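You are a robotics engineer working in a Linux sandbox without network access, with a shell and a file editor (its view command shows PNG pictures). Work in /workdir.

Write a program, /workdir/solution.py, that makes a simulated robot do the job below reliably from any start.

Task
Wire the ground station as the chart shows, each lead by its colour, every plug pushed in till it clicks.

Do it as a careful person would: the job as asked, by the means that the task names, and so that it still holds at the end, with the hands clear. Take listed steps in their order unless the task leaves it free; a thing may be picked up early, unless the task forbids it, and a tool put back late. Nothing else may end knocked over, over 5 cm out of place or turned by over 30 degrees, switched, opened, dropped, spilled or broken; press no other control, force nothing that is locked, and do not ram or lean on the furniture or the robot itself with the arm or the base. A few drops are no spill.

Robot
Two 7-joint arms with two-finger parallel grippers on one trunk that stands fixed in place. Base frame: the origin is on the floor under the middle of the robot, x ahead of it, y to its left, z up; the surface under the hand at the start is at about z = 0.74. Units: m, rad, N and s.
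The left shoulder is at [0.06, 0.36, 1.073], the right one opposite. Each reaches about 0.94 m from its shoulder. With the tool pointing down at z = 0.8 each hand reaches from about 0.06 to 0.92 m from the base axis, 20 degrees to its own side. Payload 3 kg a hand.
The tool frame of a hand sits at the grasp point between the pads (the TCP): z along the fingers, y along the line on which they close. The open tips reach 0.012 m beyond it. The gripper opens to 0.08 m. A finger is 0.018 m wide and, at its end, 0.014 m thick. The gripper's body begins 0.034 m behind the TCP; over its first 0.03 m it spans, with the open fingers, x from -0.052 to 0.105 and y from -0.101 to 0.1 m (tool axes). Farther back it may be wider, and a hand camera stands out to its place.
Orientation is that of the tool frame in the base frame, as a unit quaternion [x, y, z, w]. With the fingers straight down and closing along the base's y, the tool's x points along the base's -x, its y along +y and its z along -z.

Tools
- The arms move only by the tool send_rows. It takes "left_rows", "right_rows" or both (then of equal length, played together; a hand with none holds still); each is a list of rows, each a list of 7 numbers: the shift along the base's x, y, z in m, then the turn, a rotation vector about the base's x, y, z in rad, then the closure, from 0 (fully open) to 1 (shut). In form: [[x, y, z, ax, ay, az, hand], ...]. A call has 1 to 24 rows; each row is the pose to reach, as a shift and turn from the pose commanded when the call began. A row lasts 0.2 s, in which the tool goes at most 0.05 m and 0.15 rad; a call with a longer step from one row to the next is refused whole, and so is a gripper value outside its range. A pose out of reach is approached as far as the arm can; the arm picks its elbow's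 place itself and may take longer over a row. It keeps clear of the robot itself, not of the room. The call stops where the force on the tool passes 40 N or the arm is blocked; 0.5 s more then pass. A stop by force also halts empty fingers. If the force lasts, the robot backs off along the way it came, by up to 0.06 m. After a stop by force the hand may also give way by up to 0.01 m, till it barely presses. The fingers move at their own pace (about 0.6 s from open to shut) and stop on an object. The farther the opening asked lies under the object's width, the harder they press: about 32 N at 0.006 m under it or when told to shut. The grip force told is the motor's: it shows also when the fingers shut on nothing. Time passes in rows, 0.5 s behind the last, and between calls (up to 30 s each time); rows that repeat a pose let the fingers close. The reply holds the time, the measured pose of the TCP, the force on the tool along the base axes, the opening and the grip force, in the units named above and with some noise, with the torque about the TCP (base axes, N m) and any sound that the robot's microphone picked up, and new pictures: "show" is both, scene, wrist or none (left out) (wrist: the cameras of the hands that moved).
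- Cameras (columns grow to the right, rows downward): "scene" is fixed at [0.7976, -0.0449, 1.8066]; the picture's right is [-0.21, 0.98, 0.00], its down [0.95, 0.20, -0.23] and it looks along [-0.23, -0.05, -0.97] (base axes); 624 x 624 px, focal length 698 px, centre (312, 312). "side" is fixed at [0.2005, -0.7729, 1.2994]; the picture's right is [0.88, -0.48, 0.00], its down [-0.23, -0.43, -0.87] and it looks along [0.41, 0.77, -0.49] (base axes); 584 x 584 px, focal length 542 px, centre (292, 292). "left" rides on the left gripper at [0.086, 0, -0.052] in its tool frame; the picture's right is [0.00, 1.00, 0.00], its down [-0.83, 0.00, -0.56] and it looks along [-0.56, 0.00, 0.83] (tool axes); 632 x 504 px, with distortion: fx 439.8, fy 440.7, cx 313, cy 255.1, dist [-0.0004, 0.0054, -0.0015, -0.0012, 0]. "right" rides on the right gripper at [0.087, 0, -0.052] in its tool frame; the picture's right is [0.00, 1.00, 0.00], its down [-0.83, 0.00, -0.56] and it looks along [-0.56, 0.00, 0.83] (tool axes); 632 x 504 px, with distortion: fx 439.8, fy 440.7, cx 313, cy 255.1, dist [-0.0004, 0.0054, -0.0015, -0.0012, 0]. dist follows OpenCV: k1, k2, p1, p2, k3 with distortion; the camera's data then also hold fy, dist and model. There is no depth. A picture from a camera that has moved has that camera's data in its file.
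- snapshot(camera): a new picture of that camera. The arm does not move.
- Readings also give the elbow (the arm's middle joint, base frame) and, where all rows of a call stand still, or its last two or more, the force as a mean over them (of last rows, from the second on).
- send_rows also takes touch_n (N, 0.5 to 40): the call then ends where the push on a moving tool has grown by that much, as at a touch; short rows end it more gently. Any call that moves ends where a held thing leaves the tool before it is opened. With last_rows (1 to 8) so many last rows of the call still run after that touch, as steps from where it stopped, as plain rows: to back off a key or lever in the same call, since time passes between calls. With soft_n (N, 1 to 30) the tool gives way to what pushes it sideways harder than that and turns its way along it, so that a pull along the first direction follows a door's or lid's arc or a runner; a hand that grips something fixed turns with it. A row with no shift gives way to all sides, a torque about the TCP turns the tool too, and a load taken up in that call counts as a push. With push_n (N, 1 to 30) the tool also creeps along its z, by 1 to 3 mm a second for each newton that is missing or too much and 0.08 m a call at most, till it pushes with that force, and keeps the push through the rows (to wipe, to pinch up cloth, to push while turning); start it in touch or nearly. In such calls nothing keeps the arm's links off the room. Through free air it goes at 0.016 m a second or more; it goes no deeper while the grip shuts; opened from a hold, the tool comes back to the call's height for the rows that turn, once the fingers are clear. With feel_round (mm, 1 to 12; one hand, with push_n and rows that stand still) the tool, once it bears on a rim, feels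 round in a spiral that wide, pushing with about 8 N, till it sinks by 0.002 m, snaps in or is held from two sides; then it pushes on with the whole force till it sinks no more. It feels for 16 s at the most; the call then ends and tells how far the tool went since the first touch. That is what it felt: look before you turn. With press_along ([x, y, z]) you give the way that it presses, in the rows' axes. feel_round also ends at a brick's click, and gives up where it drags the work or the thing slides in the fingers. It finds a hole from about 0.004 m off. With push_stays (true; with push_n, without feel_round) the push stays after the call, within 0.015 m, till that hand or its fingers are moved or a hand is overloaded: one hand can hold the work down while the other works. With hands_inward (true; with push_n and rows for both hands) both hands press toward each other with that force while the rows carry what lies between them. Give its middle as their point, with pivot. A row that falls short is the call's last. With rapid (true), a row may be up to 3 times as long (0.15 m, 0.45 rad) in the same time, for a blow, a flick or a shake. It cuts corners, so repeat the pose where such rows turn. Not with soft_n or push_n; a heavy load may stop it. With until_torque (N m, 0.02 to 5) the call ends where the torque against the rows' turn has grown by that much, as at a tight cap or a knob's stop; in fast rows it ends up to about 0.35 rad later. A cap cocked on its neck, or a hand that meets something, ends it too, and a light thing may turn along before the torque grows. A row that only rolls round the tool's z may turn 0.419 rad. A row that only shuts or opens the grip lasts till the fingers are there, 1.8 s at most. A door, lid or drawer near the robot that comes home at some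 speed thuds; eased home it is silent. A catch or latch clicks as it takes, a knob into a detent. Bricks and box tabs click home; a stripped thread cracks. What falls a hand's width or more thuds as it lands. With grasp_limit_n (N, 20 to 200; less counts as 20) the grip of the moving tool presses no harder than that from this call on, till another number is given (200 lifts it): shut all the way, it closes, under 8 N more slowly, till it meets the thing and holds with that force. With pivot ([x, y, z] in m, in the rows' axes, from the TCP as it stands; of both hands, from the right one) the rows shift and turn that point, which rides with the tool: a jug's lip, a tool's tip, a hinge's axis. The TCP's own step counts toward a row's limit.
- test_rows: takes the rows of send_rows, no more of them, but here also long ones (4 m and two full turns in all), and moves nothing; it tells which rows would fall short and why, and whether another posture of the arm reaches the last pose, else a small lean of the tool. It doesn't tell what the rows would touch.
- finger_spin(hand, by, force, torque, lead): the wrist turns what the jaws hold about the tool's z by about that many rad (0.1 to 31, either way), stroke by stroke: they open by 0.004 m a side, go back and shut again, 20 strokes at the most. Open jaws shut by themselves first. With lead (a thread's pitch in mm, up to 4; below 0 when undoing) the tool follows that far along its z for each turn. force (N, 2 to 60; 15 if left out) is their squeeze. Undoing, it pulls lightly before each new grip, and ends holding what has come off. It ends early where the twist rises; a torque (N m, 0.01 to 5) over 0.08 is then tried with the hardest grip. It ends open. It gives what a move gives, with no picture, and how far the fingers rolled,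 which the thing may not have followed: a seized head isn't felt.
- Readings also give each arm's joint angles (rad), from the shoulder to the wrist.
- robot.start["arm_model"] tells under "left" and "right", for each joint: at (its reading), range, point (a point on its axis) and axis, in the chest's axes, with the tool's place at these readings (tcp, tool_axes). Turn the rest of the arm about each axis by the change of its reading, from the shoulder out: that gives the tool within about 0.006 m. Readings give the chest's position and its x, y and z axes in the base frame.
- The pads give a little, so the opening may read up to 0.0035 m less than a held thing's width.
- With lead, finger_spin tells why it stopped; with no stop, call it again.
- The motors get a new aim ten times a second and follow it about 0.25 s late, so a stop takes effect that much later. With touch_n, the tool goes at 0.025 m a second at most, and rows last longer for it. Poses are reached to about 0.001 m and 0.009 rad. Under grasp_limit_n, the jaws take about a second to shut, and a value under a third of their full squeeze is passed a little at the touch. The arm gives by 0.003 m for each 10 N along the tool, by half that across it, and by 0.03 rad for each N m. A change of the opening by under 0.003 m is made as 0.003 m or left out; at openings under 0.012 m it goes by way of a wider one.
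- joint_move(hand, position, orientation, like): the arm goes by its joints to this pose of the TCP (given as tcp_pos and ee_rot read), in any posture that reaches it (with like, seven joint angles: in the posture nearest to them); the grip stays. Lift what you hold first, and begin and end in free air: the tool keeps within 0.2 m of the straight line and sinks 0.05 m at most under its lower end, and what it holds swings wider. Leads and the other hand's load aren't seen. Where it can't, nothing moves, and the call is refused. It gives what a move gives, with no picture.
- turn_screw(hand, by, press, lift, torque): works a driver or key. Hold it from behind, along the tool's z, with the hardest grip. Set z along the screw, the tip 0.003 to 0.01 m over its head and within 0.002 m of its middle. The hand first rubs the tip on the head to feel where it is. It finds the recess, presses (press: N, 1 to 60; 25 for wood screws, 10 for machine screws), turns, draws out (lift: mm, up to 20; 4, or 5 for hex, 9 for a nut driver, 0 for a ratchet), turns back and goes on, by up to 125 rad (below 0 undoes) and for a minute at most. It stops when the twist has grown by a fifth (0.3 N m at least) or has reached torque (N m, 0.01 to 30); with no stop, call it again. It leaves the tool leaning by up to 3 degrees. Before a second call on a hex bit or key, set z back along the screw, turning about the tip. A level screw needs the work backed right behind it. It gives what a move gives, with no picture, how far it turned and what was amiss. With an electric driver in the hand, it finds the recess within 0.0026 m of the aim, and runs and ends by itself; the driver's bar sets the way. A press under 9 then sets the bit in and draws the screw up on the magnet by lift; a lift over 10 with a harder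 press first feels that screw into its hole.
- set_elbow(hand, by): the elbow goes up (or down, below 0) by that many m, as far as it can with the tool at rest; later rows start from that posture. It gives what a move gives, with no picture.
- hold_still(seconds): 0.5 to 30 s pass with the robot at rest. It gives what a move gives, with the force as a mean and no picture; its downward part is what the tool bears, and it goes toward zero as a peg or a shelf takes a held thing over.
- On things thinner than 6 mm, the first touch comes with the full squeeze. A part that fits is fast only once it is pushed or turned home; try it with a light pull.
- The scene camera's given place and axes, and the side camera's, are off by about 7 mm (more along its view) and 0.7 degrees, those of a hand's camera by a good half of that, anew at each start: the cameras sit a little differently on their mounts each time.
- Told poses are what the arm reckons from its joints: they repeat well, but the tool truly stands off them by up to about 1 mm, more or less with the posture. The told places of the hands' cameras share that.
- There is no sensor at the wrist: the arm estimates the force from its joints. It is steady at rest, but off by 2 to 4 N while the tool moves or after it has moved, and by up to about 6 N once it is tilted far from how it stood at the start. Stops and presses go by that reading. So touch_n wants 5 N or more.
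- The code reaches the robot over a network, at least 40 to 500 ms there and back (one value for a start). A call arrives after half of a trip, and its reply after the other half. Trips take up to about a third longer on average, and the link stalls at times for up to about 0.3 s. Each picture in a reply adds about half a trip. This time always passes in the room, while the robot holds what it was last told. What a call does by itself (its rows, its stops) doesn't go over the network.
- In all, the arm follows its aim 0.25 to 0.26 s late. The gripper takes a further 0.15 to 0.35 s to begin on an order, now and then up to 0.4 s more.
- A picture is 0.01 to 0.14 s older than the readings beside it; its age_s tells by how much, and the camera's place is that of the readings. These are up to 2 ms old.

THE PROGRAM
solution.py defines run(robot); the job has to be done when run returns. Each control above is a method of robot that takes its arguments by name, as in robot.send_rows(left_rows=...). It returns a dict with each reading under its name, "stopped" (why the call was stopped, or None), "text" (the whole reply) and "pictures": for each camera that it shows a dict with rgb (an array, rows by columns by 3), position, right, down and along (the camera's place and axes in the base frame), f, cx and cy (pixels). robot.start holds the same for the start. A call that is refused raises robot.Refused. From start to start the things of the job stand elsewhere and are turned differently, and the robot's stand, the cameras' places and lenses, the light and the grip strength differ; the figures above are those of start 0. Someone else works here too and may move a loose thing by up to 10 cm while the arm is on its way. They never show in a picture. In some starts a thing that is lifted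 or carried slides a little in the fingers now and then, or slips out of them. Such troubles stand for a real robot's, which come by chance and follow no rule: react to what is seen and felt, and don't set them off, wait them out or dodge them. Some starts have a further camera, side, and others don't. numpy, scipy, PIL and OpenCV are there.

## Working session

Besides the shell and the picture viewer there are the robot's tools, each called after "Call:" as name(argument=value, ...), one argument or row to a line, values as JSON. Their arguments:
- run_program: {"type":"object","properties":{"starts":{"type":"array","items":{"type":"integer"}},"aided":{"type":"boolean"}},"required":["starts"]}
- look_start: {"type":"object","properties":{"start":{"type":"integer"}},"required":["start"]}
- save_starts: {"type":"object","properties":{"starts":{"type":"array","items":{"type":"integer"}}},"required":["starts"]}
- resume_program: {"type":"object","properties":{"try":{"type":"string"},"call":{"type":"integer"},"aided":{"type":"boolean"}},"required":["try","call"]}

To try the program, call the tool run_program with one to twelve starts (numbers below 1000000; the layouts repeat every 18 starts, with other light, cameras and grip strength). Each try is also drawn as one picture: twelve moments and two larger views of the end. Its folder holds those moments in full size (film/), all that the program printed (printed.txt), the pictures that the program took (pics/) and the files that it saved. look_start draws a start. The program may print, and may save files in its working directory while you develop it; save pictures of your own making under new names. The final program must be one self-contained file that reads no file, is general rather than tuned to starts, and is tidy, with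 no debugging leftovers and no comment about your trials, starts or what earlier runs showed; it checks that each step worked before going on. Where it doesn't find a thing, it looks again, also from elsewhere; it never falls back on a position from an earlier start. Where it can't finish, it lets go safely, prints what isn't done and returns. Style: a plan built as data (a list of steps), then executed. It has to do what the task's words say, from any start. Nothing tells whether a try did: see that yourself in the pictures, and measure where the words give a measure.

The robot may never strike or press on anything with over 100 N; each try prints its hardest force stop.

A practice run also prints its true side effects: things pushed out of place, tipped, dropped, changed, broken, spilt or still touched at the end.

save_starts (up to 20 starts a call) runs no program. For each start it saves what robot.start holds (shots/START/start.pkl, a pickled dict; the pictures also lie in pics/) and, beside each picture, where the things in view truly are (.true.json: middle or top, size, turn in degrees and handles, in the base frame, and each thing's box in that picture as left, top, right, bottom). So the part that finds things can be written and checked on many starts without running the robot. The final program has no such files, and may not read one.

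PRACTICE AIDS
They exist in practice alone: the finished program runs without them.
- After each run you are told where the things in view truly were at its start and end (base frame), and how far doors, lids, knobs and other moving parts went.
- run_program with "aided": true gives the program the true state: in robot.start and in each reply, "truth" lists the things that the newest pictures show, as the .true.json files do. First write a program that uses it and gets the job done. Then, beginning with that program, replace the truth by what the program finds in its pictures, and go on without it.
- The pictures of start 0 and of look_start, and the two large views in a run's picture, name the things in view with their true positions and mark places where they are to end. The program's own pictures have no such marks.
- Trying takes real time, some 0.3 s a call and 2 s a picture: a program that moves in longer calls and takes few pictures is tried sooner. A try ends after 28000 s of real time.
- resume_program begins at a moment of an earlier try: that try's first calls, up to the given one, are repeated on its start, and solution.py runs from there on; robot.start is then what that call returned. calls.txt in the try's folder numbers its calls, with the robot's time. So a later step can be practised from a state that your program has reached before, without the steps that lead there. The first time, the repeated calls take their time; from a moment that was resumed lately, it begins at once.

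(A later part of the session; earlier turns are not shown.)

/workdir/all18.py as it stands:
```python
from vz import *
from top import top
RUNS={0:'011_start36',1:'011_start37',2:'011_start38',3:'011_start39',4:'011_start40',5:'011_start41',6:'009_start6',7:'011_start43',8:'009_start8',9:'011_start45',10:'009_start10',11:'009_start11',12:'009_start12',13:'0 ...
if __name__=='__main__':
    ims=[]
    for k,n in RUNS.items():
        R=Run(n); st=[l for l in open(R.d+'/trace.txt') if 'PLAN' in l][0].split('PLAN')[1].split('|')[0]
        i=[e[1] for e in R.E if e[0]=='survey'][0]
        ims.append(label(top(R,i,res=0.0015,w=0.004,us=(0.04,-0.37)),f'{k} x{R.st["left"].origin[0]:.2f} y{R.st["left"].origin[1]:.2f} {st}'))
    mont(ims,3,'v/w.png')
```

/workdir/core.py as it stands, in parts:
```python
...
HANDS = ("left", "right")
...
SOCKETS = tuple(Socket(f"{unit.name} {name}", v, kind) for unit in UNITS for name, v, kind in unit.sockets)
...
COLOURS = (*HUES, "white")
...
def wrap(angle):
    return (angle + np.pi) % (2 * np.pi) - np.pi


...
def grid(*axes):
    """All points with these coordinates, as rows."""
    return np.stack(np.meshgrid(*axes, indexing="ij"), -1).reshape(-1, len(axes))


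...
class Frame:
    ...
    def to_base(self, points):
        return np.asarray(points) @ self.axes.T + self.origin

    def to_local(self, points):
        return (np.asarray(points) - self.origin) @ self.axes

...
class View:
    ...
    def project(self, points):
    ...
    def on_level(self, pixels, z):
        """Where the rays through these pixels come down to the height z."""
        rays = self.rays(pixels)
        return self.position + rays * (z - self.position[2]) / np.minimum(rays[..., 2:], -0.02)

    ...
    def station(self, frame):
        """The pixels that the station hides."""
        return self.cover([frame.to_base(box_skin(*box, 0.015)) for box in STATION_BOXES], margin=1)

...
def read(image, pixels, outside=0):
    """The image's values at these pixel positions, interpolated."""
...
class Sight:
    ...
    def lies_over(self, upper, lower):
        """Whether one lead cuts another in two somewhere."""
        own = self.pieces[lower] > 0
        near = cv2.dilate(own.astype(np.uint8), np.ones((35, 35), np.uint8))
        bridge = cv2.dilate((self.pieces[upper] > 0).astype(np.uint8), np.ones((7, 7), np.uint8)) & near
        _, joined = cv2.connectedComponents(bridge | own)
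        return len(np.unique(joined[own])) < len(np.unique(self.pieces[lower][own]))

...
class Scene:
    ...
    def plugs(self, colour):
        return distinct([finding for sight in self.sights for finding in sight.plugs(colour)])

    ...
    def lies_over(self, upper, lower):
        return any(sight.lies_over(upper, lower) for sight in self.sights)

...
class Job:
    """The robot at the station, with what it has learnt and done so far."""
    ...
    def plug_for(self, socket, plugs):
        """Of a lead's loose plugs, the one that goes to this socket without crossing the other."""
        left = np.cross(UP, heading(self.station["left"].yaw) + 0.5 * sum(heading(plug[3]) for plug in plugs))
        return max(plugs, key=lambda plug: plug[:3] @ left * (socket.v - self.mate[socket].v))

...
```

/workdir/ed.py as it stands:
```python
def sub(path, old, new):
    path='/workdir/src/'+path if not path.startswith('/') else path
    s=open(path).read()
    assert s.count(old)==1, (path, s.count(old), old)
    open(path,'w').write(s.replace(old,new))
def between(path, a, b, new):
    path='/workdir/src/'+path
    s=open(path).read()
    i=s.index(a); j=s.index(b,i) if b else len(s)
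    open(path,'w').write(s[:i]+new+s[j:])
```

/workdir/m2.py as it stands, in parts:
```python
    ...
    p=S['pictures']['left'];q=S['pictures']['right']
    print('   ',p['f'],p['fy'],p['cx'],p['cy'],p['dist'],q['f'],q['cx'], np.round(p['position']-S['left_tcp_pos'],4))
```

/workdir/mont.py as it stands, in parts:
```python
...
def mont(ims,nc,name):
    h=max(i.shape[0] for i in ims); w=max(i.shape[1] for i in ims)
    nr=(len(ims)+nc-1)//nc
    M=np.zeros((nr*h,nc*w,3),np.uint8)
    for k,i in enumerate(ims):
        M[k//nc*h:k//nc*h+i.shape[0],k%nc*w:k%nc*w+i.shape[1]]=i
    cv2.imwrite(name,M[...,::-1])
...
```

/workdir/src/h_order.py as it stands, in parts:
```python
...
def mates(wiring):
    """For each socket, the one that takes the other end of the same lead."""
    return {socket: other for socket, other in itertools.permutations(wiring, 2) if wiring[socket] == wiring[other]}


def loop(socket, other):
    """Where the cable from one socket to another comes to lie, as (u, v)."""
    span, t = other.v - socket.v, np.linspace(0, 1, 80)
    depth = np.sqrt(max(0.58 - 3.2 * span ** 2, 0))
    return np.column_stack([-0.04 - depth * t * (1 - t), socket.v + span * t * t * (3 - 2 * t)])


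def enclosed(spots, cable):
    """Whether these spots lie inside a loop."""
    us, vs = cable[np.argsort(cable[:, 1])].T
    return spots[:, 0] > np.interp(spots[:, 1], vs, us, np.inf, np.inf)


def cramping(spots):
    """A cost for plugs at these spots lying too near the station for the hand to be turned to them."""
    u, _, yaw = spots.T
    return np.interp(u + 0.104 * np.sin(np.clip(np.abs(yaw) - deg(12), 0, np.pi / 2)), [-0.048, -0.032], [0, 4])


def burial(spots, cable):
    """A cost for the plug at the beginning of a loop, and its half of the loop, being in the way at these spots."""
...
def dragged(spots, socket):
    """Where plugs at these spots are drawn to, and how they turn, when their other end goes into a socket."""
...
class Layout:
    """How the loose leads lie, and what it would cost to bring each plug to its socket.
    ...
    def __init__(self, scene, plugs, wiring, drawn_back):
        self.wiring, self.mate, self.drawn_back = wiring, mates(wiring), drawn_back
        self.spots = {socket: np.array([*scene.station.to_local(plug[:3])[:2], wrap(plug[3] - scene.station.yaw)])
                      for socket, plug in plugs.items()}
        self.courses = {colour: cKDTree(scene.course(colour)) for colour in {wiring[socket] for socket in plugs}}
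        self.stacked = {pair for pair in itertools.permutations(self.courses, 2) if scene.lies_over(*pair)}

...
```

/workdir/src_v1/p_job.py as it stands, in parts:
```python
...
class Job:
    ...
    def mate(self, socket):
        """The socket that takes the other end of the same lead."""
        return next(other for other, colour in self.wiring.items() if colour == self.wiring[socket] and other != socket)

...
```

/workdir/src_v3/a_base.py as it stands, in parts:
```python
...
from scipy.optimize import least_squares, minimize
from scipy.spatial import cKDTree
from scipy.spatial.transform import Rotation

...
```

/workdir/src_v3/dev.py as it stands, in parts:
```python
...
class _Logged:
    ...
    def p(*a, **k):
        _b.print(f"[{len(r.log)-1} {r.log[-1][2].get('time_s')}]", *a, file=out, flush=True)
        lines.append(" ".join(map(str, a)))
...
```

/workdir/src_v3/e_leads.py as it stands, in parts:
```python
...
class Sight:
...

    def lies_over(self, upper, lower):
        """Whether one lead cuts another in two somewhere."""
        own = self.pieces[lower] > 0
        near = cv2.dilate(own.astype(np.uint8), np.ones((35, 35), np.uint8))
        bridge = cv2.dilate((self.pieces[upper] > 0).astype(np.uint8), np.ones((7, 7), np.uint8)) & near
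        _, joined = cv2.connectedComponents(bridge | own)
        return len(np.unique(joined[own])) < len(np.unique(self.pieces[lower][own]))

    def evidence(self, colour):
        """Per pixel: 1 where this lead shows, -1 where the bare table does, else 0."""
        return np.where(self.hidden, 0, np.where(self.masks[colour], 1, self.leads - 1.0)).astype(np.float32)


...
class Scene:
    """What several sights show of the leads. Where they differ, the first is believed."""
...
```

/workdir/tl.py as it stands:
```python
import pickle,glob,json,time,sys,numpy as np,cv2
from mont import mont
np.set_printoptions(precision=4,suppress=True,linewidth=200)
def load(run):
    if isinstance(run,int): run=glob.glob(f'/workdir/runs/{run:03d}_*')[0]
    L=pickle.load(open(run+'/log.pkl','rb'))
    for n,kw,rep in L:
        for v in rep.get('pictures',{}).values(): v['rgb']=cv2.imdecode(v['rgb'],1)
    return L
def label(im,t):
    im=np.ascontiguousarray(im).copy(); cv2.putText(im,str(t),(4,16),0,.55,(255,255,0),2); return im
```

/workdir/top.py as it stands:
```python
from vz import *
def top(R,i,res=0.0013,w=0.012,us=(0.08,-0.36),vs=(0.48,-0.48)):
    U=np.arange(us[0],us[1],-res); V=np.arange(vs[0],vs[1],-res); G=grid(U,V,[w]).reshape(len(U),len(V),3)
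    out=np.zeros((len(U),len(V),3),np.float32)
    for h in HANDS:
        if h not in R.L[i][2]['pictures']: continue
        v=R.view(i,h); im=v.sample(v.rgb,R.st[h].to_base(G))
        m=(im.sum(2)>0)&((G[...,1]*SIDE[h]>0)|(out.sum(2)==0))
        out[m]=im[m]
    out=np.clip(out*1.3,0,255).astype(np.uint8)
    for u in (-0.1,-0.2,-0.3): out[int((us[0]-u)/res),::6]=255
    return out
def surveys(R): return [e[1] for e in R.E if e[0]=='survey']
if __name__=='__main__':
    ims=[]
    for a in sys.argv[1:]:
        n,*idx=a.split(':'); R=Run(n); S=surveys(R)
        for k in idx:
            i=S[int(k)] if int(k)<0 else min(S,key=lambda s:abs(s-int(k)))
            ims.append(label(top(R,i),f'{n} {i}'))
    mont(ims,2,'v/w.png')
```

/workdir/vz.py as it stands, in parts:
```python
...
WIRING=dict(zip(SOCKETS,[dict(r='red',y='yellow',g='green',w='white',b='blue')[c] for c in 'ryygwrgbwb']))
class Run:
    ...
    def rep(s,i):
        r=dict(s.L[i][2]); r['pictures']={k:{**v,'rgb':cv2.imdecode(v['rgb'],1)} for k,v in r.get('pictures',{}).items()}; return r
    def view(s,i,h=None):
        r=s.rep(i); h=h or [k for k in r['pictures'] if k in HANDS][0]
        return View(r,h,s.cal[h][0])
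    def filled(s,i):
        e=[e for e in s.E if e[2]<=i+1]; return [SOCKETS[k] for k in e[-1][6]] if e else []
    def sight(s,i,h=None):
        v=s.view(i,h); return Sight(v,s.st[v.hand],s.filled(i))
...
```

View /workdir/v/w.png

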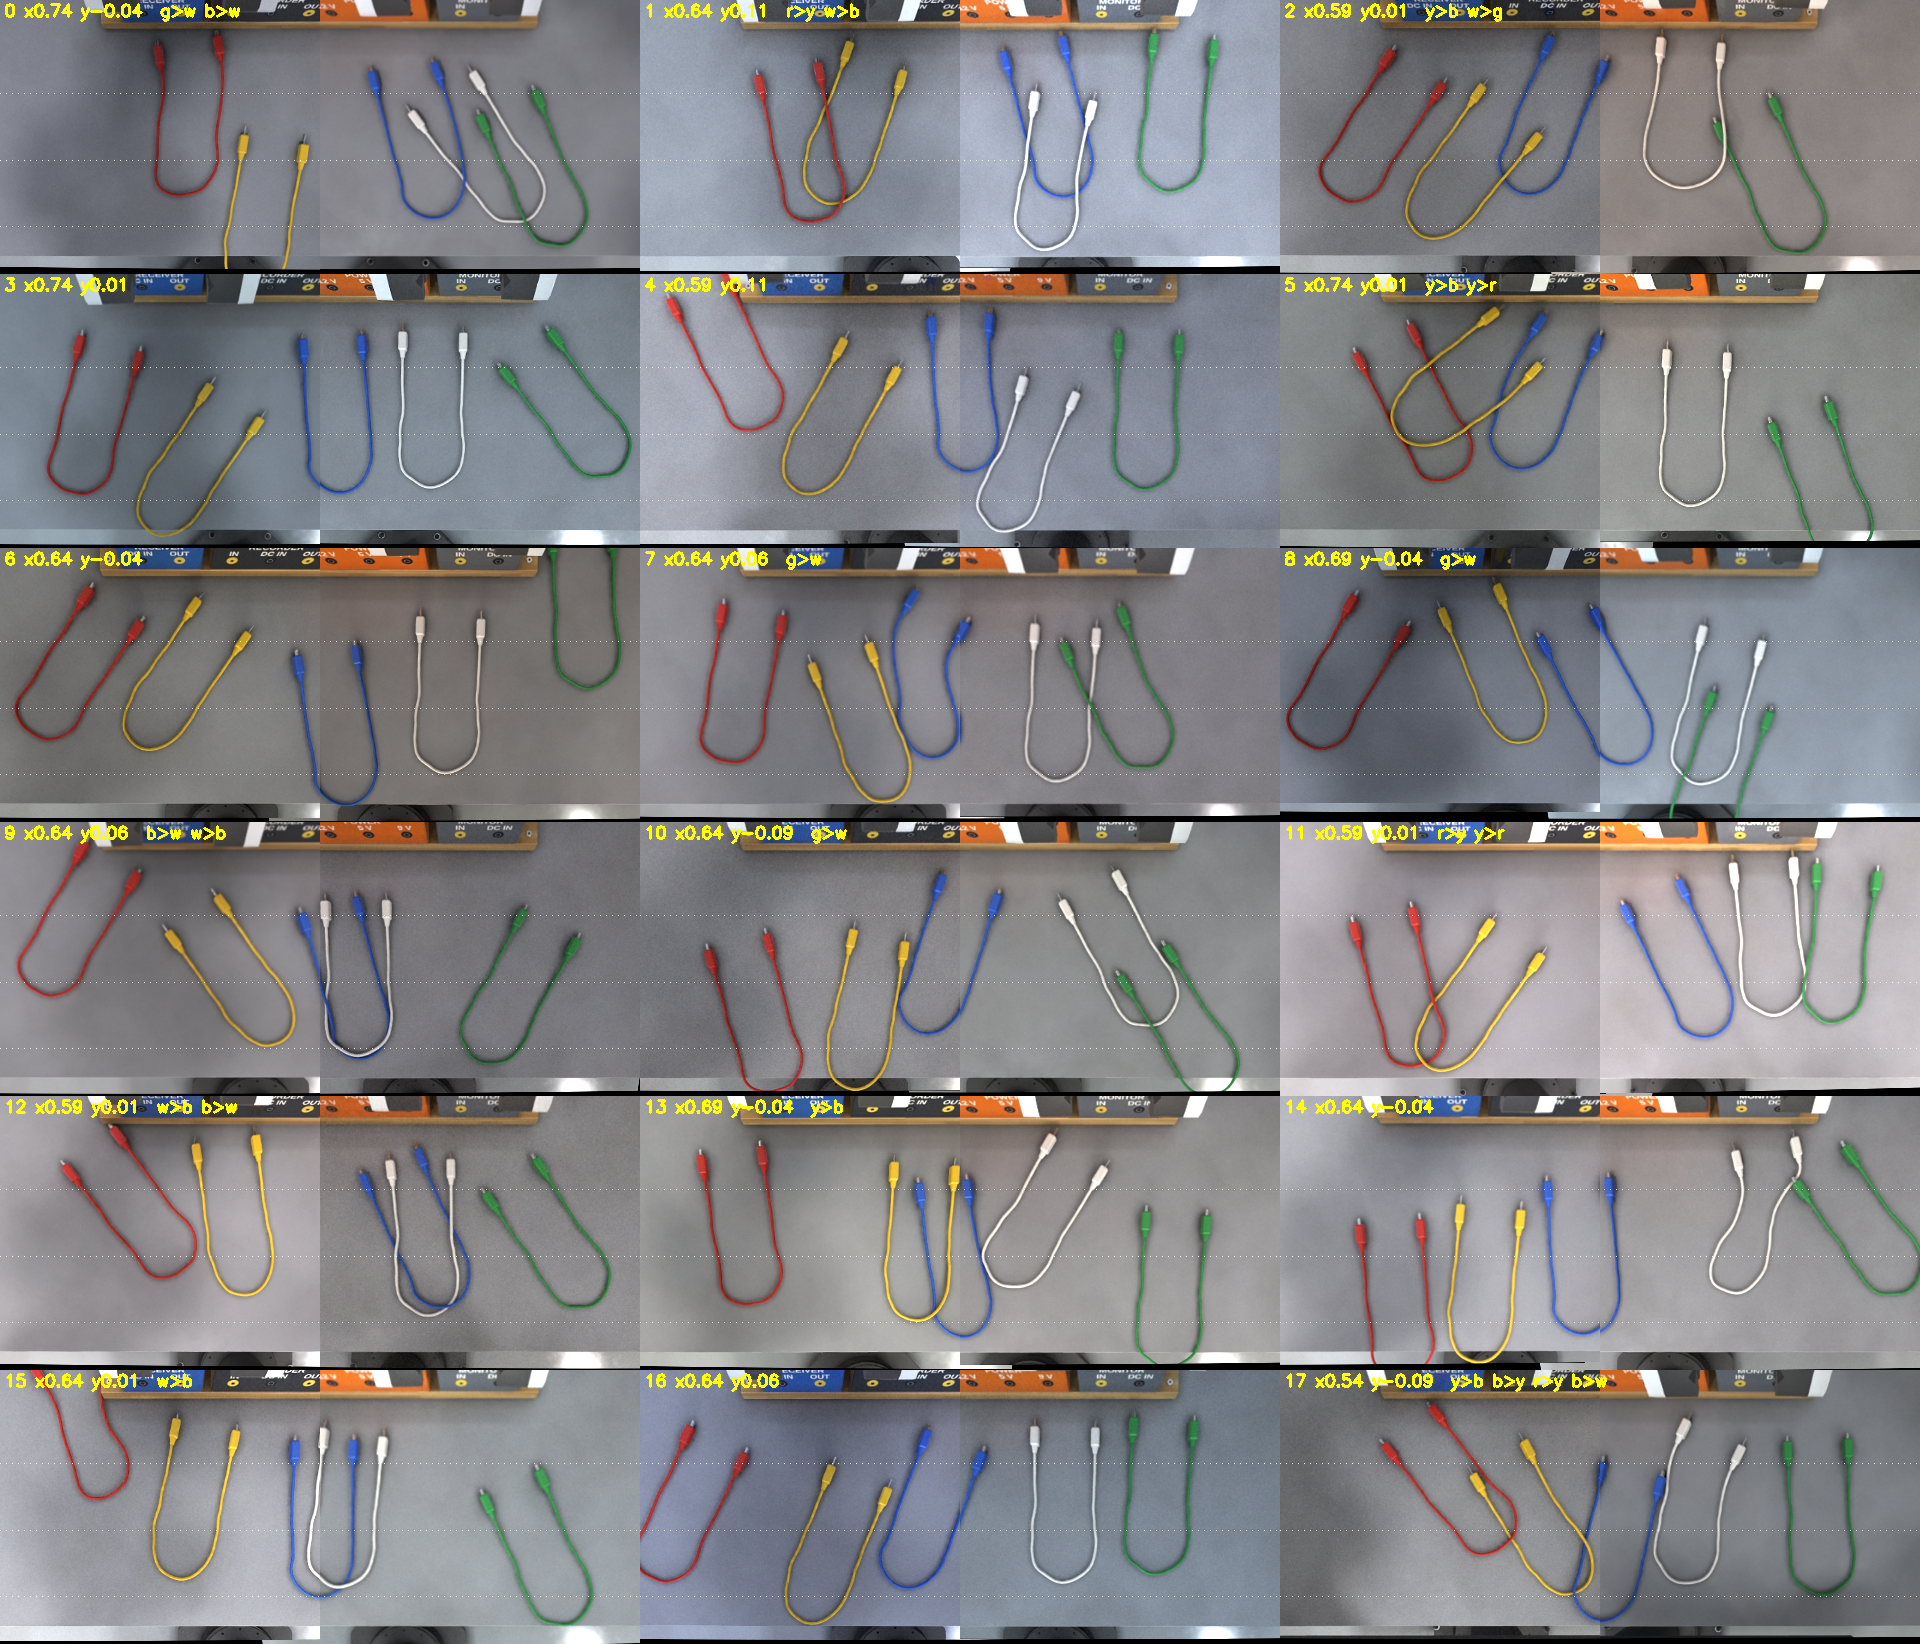

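```bash
cd /workdir; cp -r src src_v4; cat ed.py; cat > t5.py <<'E'
from vz import *
from all18 import RUNS
from top import surveys
from scipy.spatial.distance import cdist
def crossings(self, upper, lower):
    over = cv2.dilate((self.pieces[upper] > 0).astype(np.uint8), np.ones((7, 7), np.uint8))
    ends = self.pieces[lower] * over
    stubs = [np.argwhere(ends == number)[:, ::-1] for number in np.unique(ends) if number]
    for one, other in itertools.combinations(stubs, 2):
        gaps = cdist(one, other)
        i, j = np.unravel_index(gaps.argmin(), gaps.shape)
        if gaps[i, j] < 45 and read(over, np.linspace(one[i], other[j], 12)).all():
            yield (one[i] + other[j]) / 2, gaps[i,j]
for k,n in RUNS.items():
    R=Run(n); i=surveys(R)[0]; S=[R.sight(i,h) for h in HANDS]; out=[]
    for a,b in itertools.permutations(COLOURS,2):
        old=any(s.lies_over(a,b) for s in S)
        new=[(s.view.hand[0],)+tuple((R.st['left'].to_local(s.view.on_level(p,0.745))[:2]*1000).round().astype(int).tolist())+(int(g),) for s in S for p,g in crossings(s,a,b)]
        if old or new: out.append(f'{a[0]}>{b[0]} {int(old)} {new}')
    print(k,' '.join(out).replace("'",""))
E
python3 t5.py
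```

```text
def sub(path, old, new):
    path='/workdir/src/'+path if not path.startswith('/') else path
    s=open(path).read()
    assert s.count(old)==1, (path, s.count(old), old)
    open(path,'w').write(s.replace(old,new))
def between(path, a, b, new):
    path='/workdir/src/'+path
    s=open(path).read()
    i=s.index(a); j=s.index(b,i) if b else len(s)
    open(path,'w').write(s[:i]+new+s[j:])
0 g>w 1 [(r, -291, -307, 8)] b>w 1 [(r, -232, -216, 10)]
1 r>y 1 [(l, -262, 178, 9), (l, -118, 201, 9)] w>b 1 [(r, -248, -173, 7), (r, -173, -100, 9), (r, -154, -187, 8)]
2 y>b 1 [(l, -226, 145, 8)] w>g 1 [(r, -173, -185, 7)]
3 
4 
5 y>r 1 [(l, -192, 203, 8), (l, -197, 308, 20), (l, -95, 257, 8)] y>b 1 [(l, -156, 152, 10)]
6 
7 g>w 1 []
8 g>w 1 [(r, -302, -124, 9)]
9 b>w 1 [(l, -219, -9, 11), (r, -228, -9, 14)] w>b 1 [(l, -291, -25, 14), (r, -299, -30, 15), (r, -287, -98, 16)]
10 g>w 1 [(r, -264, -288, 10)]
11 r>y 1 [(l, -230, 250, 8)] y>r 1 [(l, -321, 264, 8)] g>w 0 [(r, -201, -303, 39)]
12 b>w 1 [(r, -276, -193, 10)] w>b 1 [(r, -194, -113, 9), (r, -156, -197, 10)]
13 y>b 1 [(l, -286, 39, 8), (r, -281, 38, 10)]
14 
15 w>b 1 [(l, -285, -30, 6), (r, -285, -32, 9)]
16 
17 r>y 1 [(l, -212, 134, 7)] y>b 1 [(l, -217, 23, 9), (r, -224, 23, 11)] b>y 1 [(l, -294, 39, 7), (r, -297, 43, 8)] b>w 1 [(l, -127, -102, 15)]
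```

```bash
cd /workdir; sed -i 's/if gaps\[i, j\] < 45 and read(over, np.linspace(one\[i\], other\[j\], 12)).all():/if gaps[i, j] < 40 and read(over, np.linspace(one[i], other[j], 12)).mean()>0.75:/; s/gaps\[i,j\]$/gaps[i,j]+100*int(100*read(over, np.linspace(one[i], other[j], 12)).mean())/' t5.py; sed -i 's/^for k,n in RUNS.items():/for k,n in [(k,RUNS[k]) for k in (7,11,5)]:/' t5.py; python3 t5.py; cat > t6.py <<'E'
from vz import *
from all18 import RUNS
from top import surveys
ims=[]
for k,h,c in ((7,'right',(-0.19,-0.19)),(11,'right',(-0.2,-0.303)),(5,'left',(-0.13,0.13)),(14,'right',(-0.09,-0.29))):
    R=Run(RUNS[k]); S=R.sight(surveys(R)[0],h); p=S.view.project(R.st[h].to_base([*c,0.004])).astype(int)
    sl=np.s_[max(p[1]-70,0):p[1]+70,max(p[0]-70,0):p[0]+70]
    m=np.zeros_like(S.view.rgb)
    for col,rgb in zip(COLOURS,((255,0,0),(255,255,0),(0,255,0),(0,0,255),(255,255,255))): m[S.pieces[col]>0]=rgb
    for im in (S.view.rgb,m): ims.append(cv2.resize(im[sl][::-1,::-1],(350,350),interpolation=cv2.INTER_NEAREST))
mont(ims,4,'v/w.png')
E
python3 t6.py
```

```text
7 g>w 1 []
11 r>y 1 [(l, -230, 250, 10008)] y>r 1 [(l, -321, 264, 10008)] g>w 0 [(r, -201, -303, 10039)]
5 y>r 1 [(l, -192, 203, 10008), (l, -197, 308, 9920), (l, -95, 257, 10008)] y>b 1 [(l, -156, 152, 10010)]
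```

View /workdir/v/w.png

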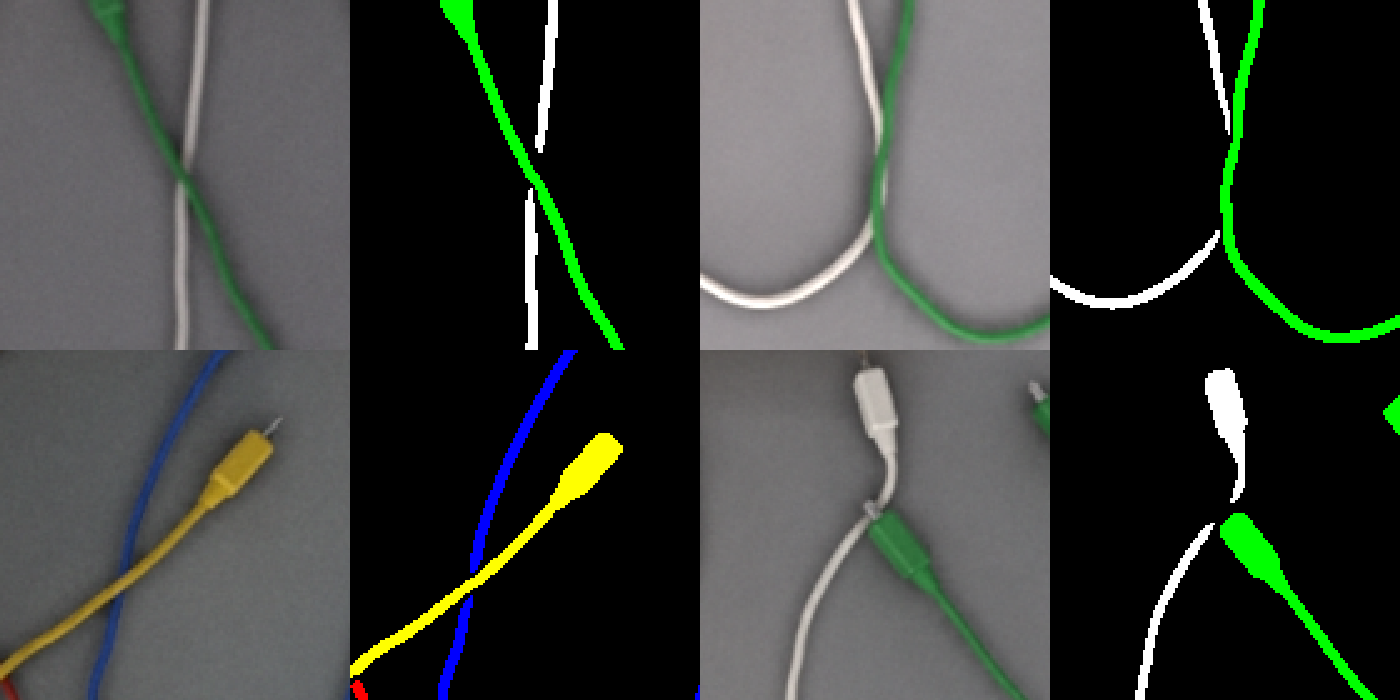

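```bash
cd /workdir; python3 - <<'E'
from ed import *
sub('a_base.py','from scipy.spatial import cKDTree\n','from scipy.spatial import cKDTree, distance_matrix\n')
between('e_leads.py','    def lies_over(self, upper, lower):\n        """Whether one lead cuts','    def evidence(self','''    def crossings(self, upper, lower):
        """The pixels at which one lead cuts another in two."""
        over = cv2.dilate((self.pieces[upper] > 0).astype(np.uint8), np.ones((9, 9), np.uint8))
        touching = self.pieces[lower] * over
        stubs = [np.argwhere(touching == number)[:, ::-1] for number in np.unique(touching) if number]
        for one, other in itertools.combinations(stubs, 2):
            gaps = distance_matrix(one, other)
            i, j = np.unravel_index(gaps.argmin(), gaps.shape)
            if gaps[i, j] < 45 and read(over, np.linspace(one[i], other[j], 12)).mean() > 0.9:
                yield (one[i] + other[j]) / 2

''')
sub('e_leads.py','''    def lies_over(self, upper, lower):
        return any(sight.lies_over(upper, lower) for sight in self.sights)
''','''    def crossings(self, upper, lower):
        """The places where one lead lies on another, as (u, v)."""
        return [self.station.to_local(sight.view.on_level(pixel, self.station.origin[2] + 0.005))[:2]
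                for sight in self.sights for pixel in sight.crossings(upper, lower)]
''')
sub('h_order.py','if scene.lies_over(*pair)}','if scene.crossings(*pair)}')
E
./build.sh dev; cat > t5.py <<'E'
from vz import *
from all18 import RUNS
from top import surveys
import time
for k,n in RUNS.items():
    R=Run(n); i=surveys(R)[0]; S=Scene([R.sight(i,h) for h in HANDS],R.st['left']); out=[]; t=time.time()
    for a,b in itertools.permutations(COLOURS,2):
        new=[tuple((p*1000).round().astype(int).tolist()) for p in S.crossings(a,b)]
        if new: out.append(f'{a[0]}>{b[0]} {new}')
    print(k,' '.join(out),round(time.time()-t,2))
E
python3 t5.py
```

```text
0 g>w [(-291, -307)] b>w [(-232, -216)] 0.06
1 r>y [(-262, 178), (-118, 201)] w>b [(-248, -173), (-173, -100), (-154, -187)] 0.06
2 y>b [(-226, 145)] w>g [(-173, -185)] 0.05
3  0.05
4  0.05
5 y>r [(-192, 203), (-197, 308), (-95, 257)] y>b [(-156, 152)] 0.05
6  0.04
7 g>w [(-189, -194)] 0.05
8 g>w [(-302, -124)] 0.06
9 b>w [(-219, -9), (-228, -9)] w>b [(-291, -25), (-299, -30), (-287, -98)] 0.06
10 g>w [(-264, -288)] 0.05
11 r>y [(-230, 250)] y>r [(-321, 264)] g>w [(-201, -303)] 0.05
12 b>w [(-276, -193)] w>b [(-194, -113), (-156, -197)] 0.05
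13 y>b [(-286, 39), (-281, 38)] 0.05
14  0.05
15 w>b [(-285, -31), (-285, -32)] 0.05
16  0.05
17 r>y [(-212, 134)] y>b [(-217, 23), (-224, 23)] b>y [(-294, 39), (-297, 43)] b>w [(-127, -102)] 0.06
```

```bash
cd /workdir; python3 - <<'E'
from ed import *
between('h_order.py','# Where a plug may be laid down','def mates','''# Where a plug may be laid down, as (u, v, yaw).
PARKING = grid(np.arange(-0.26, -0.09, 0.02), np.arange(-0.47, 0.48, 0.013), [0.0])


''')
between('h_order.py','def enclosed(spots, cable)','def cramping','''def covering(spots, cable):
    """How likely a loop is to come down on or around these spots, from 0 to 1."""
    us, vs = cable[np.argsort(cable[:, 1])].T
    inside = spots[:, 0] > np.interp(spots[:, 1], vs, us, np.inf, np.inf)
    return np.maximum(inside, np.interp(distance_matrix(spots[:, :2], cable).min(axis=1), [0.01, 0.07], [1, 0]) ** 2)


''')
between('h_order.py','class Layout:',None,'''class Layout:
    """How the loose leads lie, and what it would cost to bring each plug to its socket.

    A plug that is carried over a cable which lies on its own lead hooks the two together, and they pull
    at each other the more, the farther apart they belong. So leads go from the top down, and a plug that
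    would be buried or fenced in by an earlier lead is drawn back first.
    """

    def __init__(self, scene, plugs, wiring, drawn_back):
        self.wiring, self.mate, self.drawn_back = wiring, mates(wiring), drawn_back
        self.spots = {socket: np.array([*scene.station.to_local(plug[:3])[:2], wrap(plug[3] - scene.station.yaw)])
                      for socket, plug in plugs.items()}
        self.courses = {colour: scene.course(colour) for colour in {wiring[socket] for socket in plugs}}
        self.stacked = {pair: places for pair in itertools.permutations(self.courses, 2)
                        if (places := scene.crossings(*pair))}

    def in_the_way(self, colour, starts, ends):
        """Whether a lead lies on the straight ways between these points."""
        ways = starts + np.linspace(0.1, 1, 40)[:, None, None] * (ends - starts)
        return cKDTree(self.courses[colour]).query(ways)[0].min(axis=0) < 0.007

    def own_half(self, socket):
        """Points on the half of a lead that ends in a socket's plug."""
        course = self.courses[self.wiring[socket]]
        ends = [self.spots[end][:2] for end in (socket, self.mate[socket]) if end in self.spots]
        return np.vstack([ends[0], course[distance_matrix(course, ends).argmin(axis=1) == 0]])

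    def apart(self, socket, other):
        """Whether two sockets' leads belong side by side, with neither reaching across the other."""
        spans = np.sort([[end.v, self.mate[end].v] for end in (socket, other)])
        return spans[:, 0].max() > spans[:, 1].min()

    def hooking(self, socket, end):
        """A cost for a socket's lead being hooked to the cable that comes out of another socket."""
        low, high = sorted([socket.v, self.mate[socket].v])
        return 0.8 + 25 * max(low - end.v, end.v - high, 0) + 4 * self.apart(socket, end)

    def twisting(self, socket, v):
        """A cost for a socket's plug being brought to v, if that isn't well on its own side of the other plug."""
        other = self.mate[socket]
        lead = (v - self.spots[other][1]) * np.sign(socket.v - other.v) if other in self.spots else 1.0
        return np.interp(lead, [0.0, 0.05], [3, 0])

    def hindrance(self, socket, end, parked):
        """What the lead of the socket `end` adds to the cost of wiring another: while it lies loose, and once it is in.

        Each is given for the plug where it is (or at each parking spot), and where its other end would drag it to.
        """
        colour, upper, cable = self.wiring[socket], self.wiring[end], loop(end, self.mate[end])
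        spots = PARKING if parked else self.spots[socket][None]
        lying, wired = 0.0, np.array([burial(spots, cable), burial(dragged(spots, self.mate[socket]), cable)])
        if upper != colour:
            under = covering(spots, cable) if parked else covering(self.own_half(socket), cable).max()
            wired += self.hooking(socket, end) * under * ((spots[:, 1] - end.v) * (socket.v - end.v) < 0)
        if upper != colour and parked and end in self.spots:
            on_top = self.in_the_way(upper, self.spots[socket][:2], spots[:, :2])
            swept = (spots[:, 1] - end.v) * (spots[:, 1] - self.spots[end][1]) < 0
            wired += on_top + 2 * self.apart(socket, end) * (on_top | swept)
        if (upper, colour) in self.stacked:
            hooked = self.in_the_way(upper, spots[:, :2], np.array([-0.06, socket.v]))
            lying = 0.4 + hooked * (1 + min(self.hooking(socket, leg) for leg in (end, self.mate[end])) / 2)
        return lying, wired

    def hardship(self, socket, parked):
        """The cost of wiring a socket as a function of those filled by then: from each parking spot, or as it lies."""
        spots, other = PARKING if parked else self.spots[socket][None], self.mate[socket]
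        cramped = cramping(spots), cramping(dragged(spots, other))
        hindrances = {end: self.hindrance(socket, end, parked) for end in SOCKETS}

        def cost(done):
            drawn = int(other in done)
            return cramped[drawn] + sum(wired[drawn] if end in done else lying
                                        for end, (lying, wired) in hindrances.items())

        return cost

    def parking(self, socket):
        """The cost of bringing a socket's plug to each parking spot."""
        colour, spot = self.wiring[socket], self.spots[socket][:2]
        cost = (5 * np.linalg.norm(PARKING[:, :2] - spot, axis=1) + self.twisting(socket, PARKING[:, 1])
                + 25 * np.maximum(-0.22 - PARKING[:, 0], 0))
        for other, course in self.courses.items():
            if other != colour:
                cost += 2.5 * np.exp(-(cKDTree(course).query(PARKING[:, :2])[0] / 0.025) ** 2)
                cost += (4 if (other, colour) in self.stacked else 0.5) * self.in_the_way(other, spot, PARKING[:, :2])
        return cost

    def order(self, filled):
        """The empty sockets in the best order, each with whether to draw its plug back first."""
        staying, parked = ({socket: self.hardship(socket, flag) for socket in self.spots} for flag in (False, True))
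        drawing = {socket: 0.8 + 2 * self.drawn_back[socket] ** 2 + self.parking(socket) for socket in self.spots}

        def effort(socket, done):
            other = self.mate[socket]
            cost = 0.8 * sum(self.mate[end] not in done for end in done - {other})
            if socket not in self.spots:
                return cost + 0.2 * (len(SOCKETS) - len(done)), False
            stay, draw = staying[socket](done)[0], (drawing[socket] + parked[socket](done)).min()
            return cost + min(stay, draw) + (other not in done) * self.twisting(socket, socket.v), draw < stay

        @functools.cache
        def best(done):
            choices = []
            for socket in SOCKETS:
                if socket not in done:
                    (cost, draw_back), (later, rest) = effort(socket, done), best(done | {socket})
                    choices.append((cost + later, ((socket, draw_back), *rest)))
            return min(choices, key=lambda choice: choice[0], default=(0.0, ()))

        return best(frozenset(filled))[1]

    def deadline(self, socket, earlier):
        """The socket before which a plug has to be drawn back: the first of the first lead that gets in its way."""
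        ends = [end for end in earlier if self.hindrance(socket, end, parked=False)[1][0] > 0.3] + [socket]
        return next(end for end in (*earlier, socket) if end in (ends[0], self.mate[ends[0]]))

    def clasps(self):
        """Plugs that unhook two leads which belong apart, each with the place between the other's plugs to lay it."""
        for (upper, lower), places in self.stacked.items():
            own, others = ([end for end in self.spots if self.wiring[end] == colour] for colour in (upper, lower))
            # Of the two, the one that lies on top nearest to the plugs can be lifted off the other.
            foremost = max(u for u, _ in places) > max(u for u, _ in self.stacked.get((lower, upper), [(np.inf, 0)]))
            if foremost and len(others) == 2 and self.apart(own[0], others[0]):
                middle = np.mean([self.spots[end][:2] for end in others], axis=0)
                yield min(own, key=lambda end: np.linalg.norm(self.spots[end][:2] - middle)), tuple(middle)
''')
E
./build.sh dev; cat > m4.py <<'E'
from vz import *
from top import surveys
import time,sys
from collections import Counter
def layout(R,i):
    sights=[R.sight(j,h) for j in range(i,i+2) if len(R.L[j][2].get('pictures',{}))==2 and (j==i or R.st['left'].to_local(R.L[j][2]['left_tcp_pos'])[1]>0.37 and R.L[j][2]['left_tcp_pos'][2]>1.0 and R.st['left'].to_local(R.L[j][2]['left_tcp_pos'])[0]>-0.07) for h in HANDS]
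    sc=Scene(sights,R.st['left']); job=Job.__new__(Job); job.station=R.st; job.mate=mates(WIRING); F=R.filled(i); plugs={}
    for s in SOCKETS:
        if s not in F:
            f=[p for p,_ in sc.plugs(WIRING[s])[:1+(job.mate[s] not in F)]]
            if f: plugs[s]=job.plug_for(s,f)
    return Layout(sc,plugs,WIRING,Counter()),F
def report(n,Y,F):
    t=time.time(); o=Y.order(F); done=list(F); out=[]; new=[]
    for s,d in o:
        if d:
            c=0.8+Y.parking(s)+Y.hardship(s,True)(set(done)); j=c.argmin(); p=Y.spots[s]
            out.append(f'{SOCKETS.index(s)}{WIRING[s][0]}*{SOCKETS.index(Y.deadline(s,new))}({p[0]*1e2:.0f},{p[1]*1e2:.0f}>{PARKING[j,0]*1e2:.0f},{PARKING[j,1]*1e2:.0f} {c[j]:.1f})')
        elif s in Y.spots:
            c=Y.hardship(s,False)(set(done))[0]; out.append(f'{SOCKETS.index(s)}{WIRING[s][0]}'+(f'({c:.1f})' if c>0.15 else ''))
        done.append(s); new.append(s)
    print(n,' '.join(a[0]+'>'+b[0] for a,b in Y.stacked),[(SOCKETS.index(s),np.round(m,2)) for s,m in Y.clasps()] or '','|',' '.join(out),f'{time.time()-t:.1f}s')
if __name__=='__main__':
  if sys.argv[1]=='all':
    import os
    from all18 import RUNS
    if not os.path.exists('lay18.pkl'):
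        D={}
        for k,n in RUNS.items():
            R=Run(n); Y,F=layout(R,surveys(R)[0]); D[k]=Y.__dict__
        pickle.dump(D,open('lay18.pkl','wb'))
    for k,d in pickle.load(open('lay18.pkl','rb')).items():
        Y=Layout.__new__(Layout); Y.__dict__=d; report(k,Y,[])
  else:
    for a in sys.argv[1:]:
        n,*idx=a.split(':'); R=Run(n); S=surveys(R)
        for k in idx or [0]:
            i=min(S,key=lambda s:abs(s-int(k))); report(f'{n}:{i}',*layout(R,i))
E
python3 m4.py all
```

```text
0 g>w b>w  | 1y 2y 5r*1(-3,15>-10,9 1.3) 0r*1(-4,24>-10,27 1.1) 3g 9b 7b 6g*9(-11,-33>-14,-34 1.2) 4w*9(-14,-14>-18,-13 2.6) 8w(1.3) 2.2s
1 w>b r>y  | 4w 8w 9b*4(-3,-15>-12,-24 2.3) 7b(0.3) 0r 5r(0.8) 1y*1(-4,17>-10,14 1.2) 2y 3g*9(-3,-29>-10,-33 1.3) 6g*3(-3,-38>-14,-38 1.5) 2.4s
2 w>g y>b  | 1y 2y 9b(0.4) 7b*1(-3,8>-10,8 1.2) 4w*9(-3,-9>-10,-8 1.2) 8w*9(-4,-18>-10,-20 1.2) 5r*1(-10,24>-10,27 1.1) 0r*5(-5,32>-10,30 1.1) 3g*9(-16,-18>-16,-33 4.5) 6g*9(-12,-26>-18,-31 1.3) 2.6s
3   | 4w 8w 9b(0.8) 7b*4(-7,3>-12,9 1.2) 1y 2y 3g*9(-11,-28>-22,-30 1.4) 6g*3(-6,-35>-14,-35 1.4) 5r 0r*5(-7,36>-14,36 1.2) 2.1s
4   | 9b*9(-4,-5>-10,-3 1.1) 7b*9(-4,5>-10,2 1.1) 1y*1(-7,18>-10,18 0.9) 2y 4w 8w(0.9) 3g*9(-6,-24>-24,-27 2.7) 6g*9(-7,-33>-14,-33 1.3) 5r*5(3,35>-10,35 1.4) 0r*5(-1,43>-14,43 1.4) 2.7s
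5 y>b y>r  | 1y*1(-2,17>-10,19 1.3) 2y 9b*9(-6,1>-10,-0 1.0) 7b*1(-4,9>-14,6 1.5) 4w(0.2) 8w 3g*9(-20,-26>-22,-30 1.4) 6g 5r*1(-5,28>-10,31 2.0) 0r*5(-9,36>-14,38 1.1) 2.7s
6   | 4w 8w 9b(0.8) 7b(1.0) 5r(0.8) 0r*5(-3,35>-14,35 1.3) 1y*1(-5,19>-10,18 1.1) 2y 3g*3(4,-35>-10,-35 1.5) 6g*3(5,-44>-16,-43 2.0) 2.2s
7 g>w  | 9b 3g 6g*9(-6,-24>-14,-33 1.5) 7b*3(-4,7>-16,17 2.3) 2y 1y 4w*3(-9,-11>-20,-11 1.4) 8w 5r 0r*5(-6,36>-12,32 1.1) 2.3s
8 g>w  | 3g 6g 4w 8w 9b*3(-7,1>-10,-30 4.9) 7b*3(-11,9>-16,14 1.9) 2y*2(-3,15>-10,17 1.2) 1y(0.9) 5r 0r*5(-4,37>-14,38 1.3) 2.3s
9 w>b b>w  | 2y*2(-8,15>-10,15 0.9) 1y 8w(0.8) 4w(0.8) 9b(0.8) 7b*8(-11,3>-18,2 1.9) 3g*9(-10,-30>-12,-33 1.0) 6g(0.2) 5r*5(-5,28>-10,30 1.1) 0r*5(-0,36>-14,36 1.5) 2.8s
10 g>w  | 9b 7b*9(-5,3>-10,2 1.0) 1y 2y 3g*9(-20,-25>-22,-29 3.4) 6g*9(-16,-31>-16,-37 1.2) 4w*9(-9,-16>-20,-12 1.4) 8w*9(-5,-24>-10,-21 1.1) 5r 0r 2.4s
11 g>w y>r r>y  | 1y(0.8) 2y(0.8) 9b*9(-6,-12>-10,-12 1.0) 7b 3g*9(-4,-32>-10,-35 1.2) 6g*3(-5,-41>-14,-38 1.5) 4w*9(-4,-20>-10,-21 2.0) 8w*9(-3,-29>-22,-26 2.2) 5r 0r*5(-12,37>-14,36 0.9) 2.4s
12 w>b b>w  | 1y(0.2) 2y*1(-3,10>-10,10 1.1) 4w(0.8) 8w(0.8) 9b*4(-6,-15>-22,-16 2.1) 7b 3g*4(-12,-26>-22,-29 2.4) 6g*9(-7,-33>-14,-33 1.3) 5r*1(-2,30>-10,30 1.2) 0r*5(-8,37>-14,38 1.1) 2.1s
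13 y>b  | 1y 2y 9b 7b 4w*9(-3,-13>-10,-8 1.3) 8w*4(-8,-21>-10,-20 0.9) 3g*9(-15,-28>-18,-31 1.1) 6g 5r 0r*5(-6,39>-14,39 1.2) 1.9s
14   | 9b 7b 1y 2y 4w*9(-6,-20>-10,-9 1.5) 8w*9(-4,-29>-14,-38 1.7) 5r 0r 3g*9(-10,-30>-18,-31 1.2) 6g*3(-5,-37>-14,-37 1.4) 1.8s
15 w>b  | 8w 4w 9b(0.8) 7b*8(-8,4>-12,9 1.2) 1y 2y 3g*8(-16,-25>-22,-29 2.1) 6g*3(-12,-33>-14,-33 1.1) 5r*5(8,35>-10,35 1.7) 0r*5(4,42>-14,43 1.7) 2.0s
16   | 4w 8w 9b(0.8) 7b*4(-7,5>-18,6 1.4) 1y 2y 3g*4(-5,-26>-22,-30 1.8) 6g*3(-5,-35>-14,-34 1.4) 5r 0r*5(-6,41>-14,41 1.2) 2.0s
17 y>b b>w b>y r>y [(2, array([-0.12, -0.05]))] | 9b(0.8) 7b(0.8) 4w*9(-5,-13>-10,-5 1.5) 8w 5r*5(-3,25>-10,26 1.2) 0r*5(-8,32>-10,30 0.9) 1y(0.4) 2y 3g*9(-8,-28>-18,-31 1.3) 6g*3(-8,-37>-14,-37 1.3) 2.5s
```

```bash
cd /workdir; cat > t7.py <<'E'
from vz import *
from top import surveys
import glob
res=0.001
def px(p): return np.round(np.c_[(0.42-p[:,1])/res,(0.02-p[:,0])/res]).astype(int)
C={c:np.full((380,840,3),40,np.uint8) for c in COLOURS}; D={c:[] for c in COLOURS}
M=mates(WIRING)
for d in sorted(glob.glob('runs/009*')+glob.glob('runs/011*')):
    R=Run('/workdir/'+d); seen=set()
    for i in surveys(R):
        F=R.filled(i); new=[c for c in COLOURS if c not in seen and all(s in F for s in SOCKETS if WIRING[s]==c)]
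        if not new or len(R.L[i][2].get('pictures',{}))<2: continue
        S=Scene([R.sight(i,h) for h in HANDS],R.st['left'])
        for c in new:
            seen.add(c); p=S.course(c); D[c].append((d,p)); col=np.random.randint(90,255,3).tolist()
            for q in px(p): cv2.circle(C[c],tuple(q.tolist()),1,col,-1)
pickle.dump(D,open('loops.pkl','wb'))
for c in COLOURS:
    a=[s for s in SOCKETS if WIRING[s]==c][0]
    cv2.polylines(C[c],[px(loop(a,M[a]))],False,(255,0,0),2)
    for v in np.arange(-0.4,0.41,0.1): cv2.putText(C[c],f'{v:.1f}',(int((0.42-v)/res)-12,12),0,0.4,(255,255,255)); C[c][::8,int((0.42-v)/res)]=200
    for u in (-0.1,-0.2,-0.3): C[c][int((0.02-u)/res),::8]=200
mont(list(C.values()),2,'v/w.png')
E
python3 t7.py
```

```text
(no output)
```

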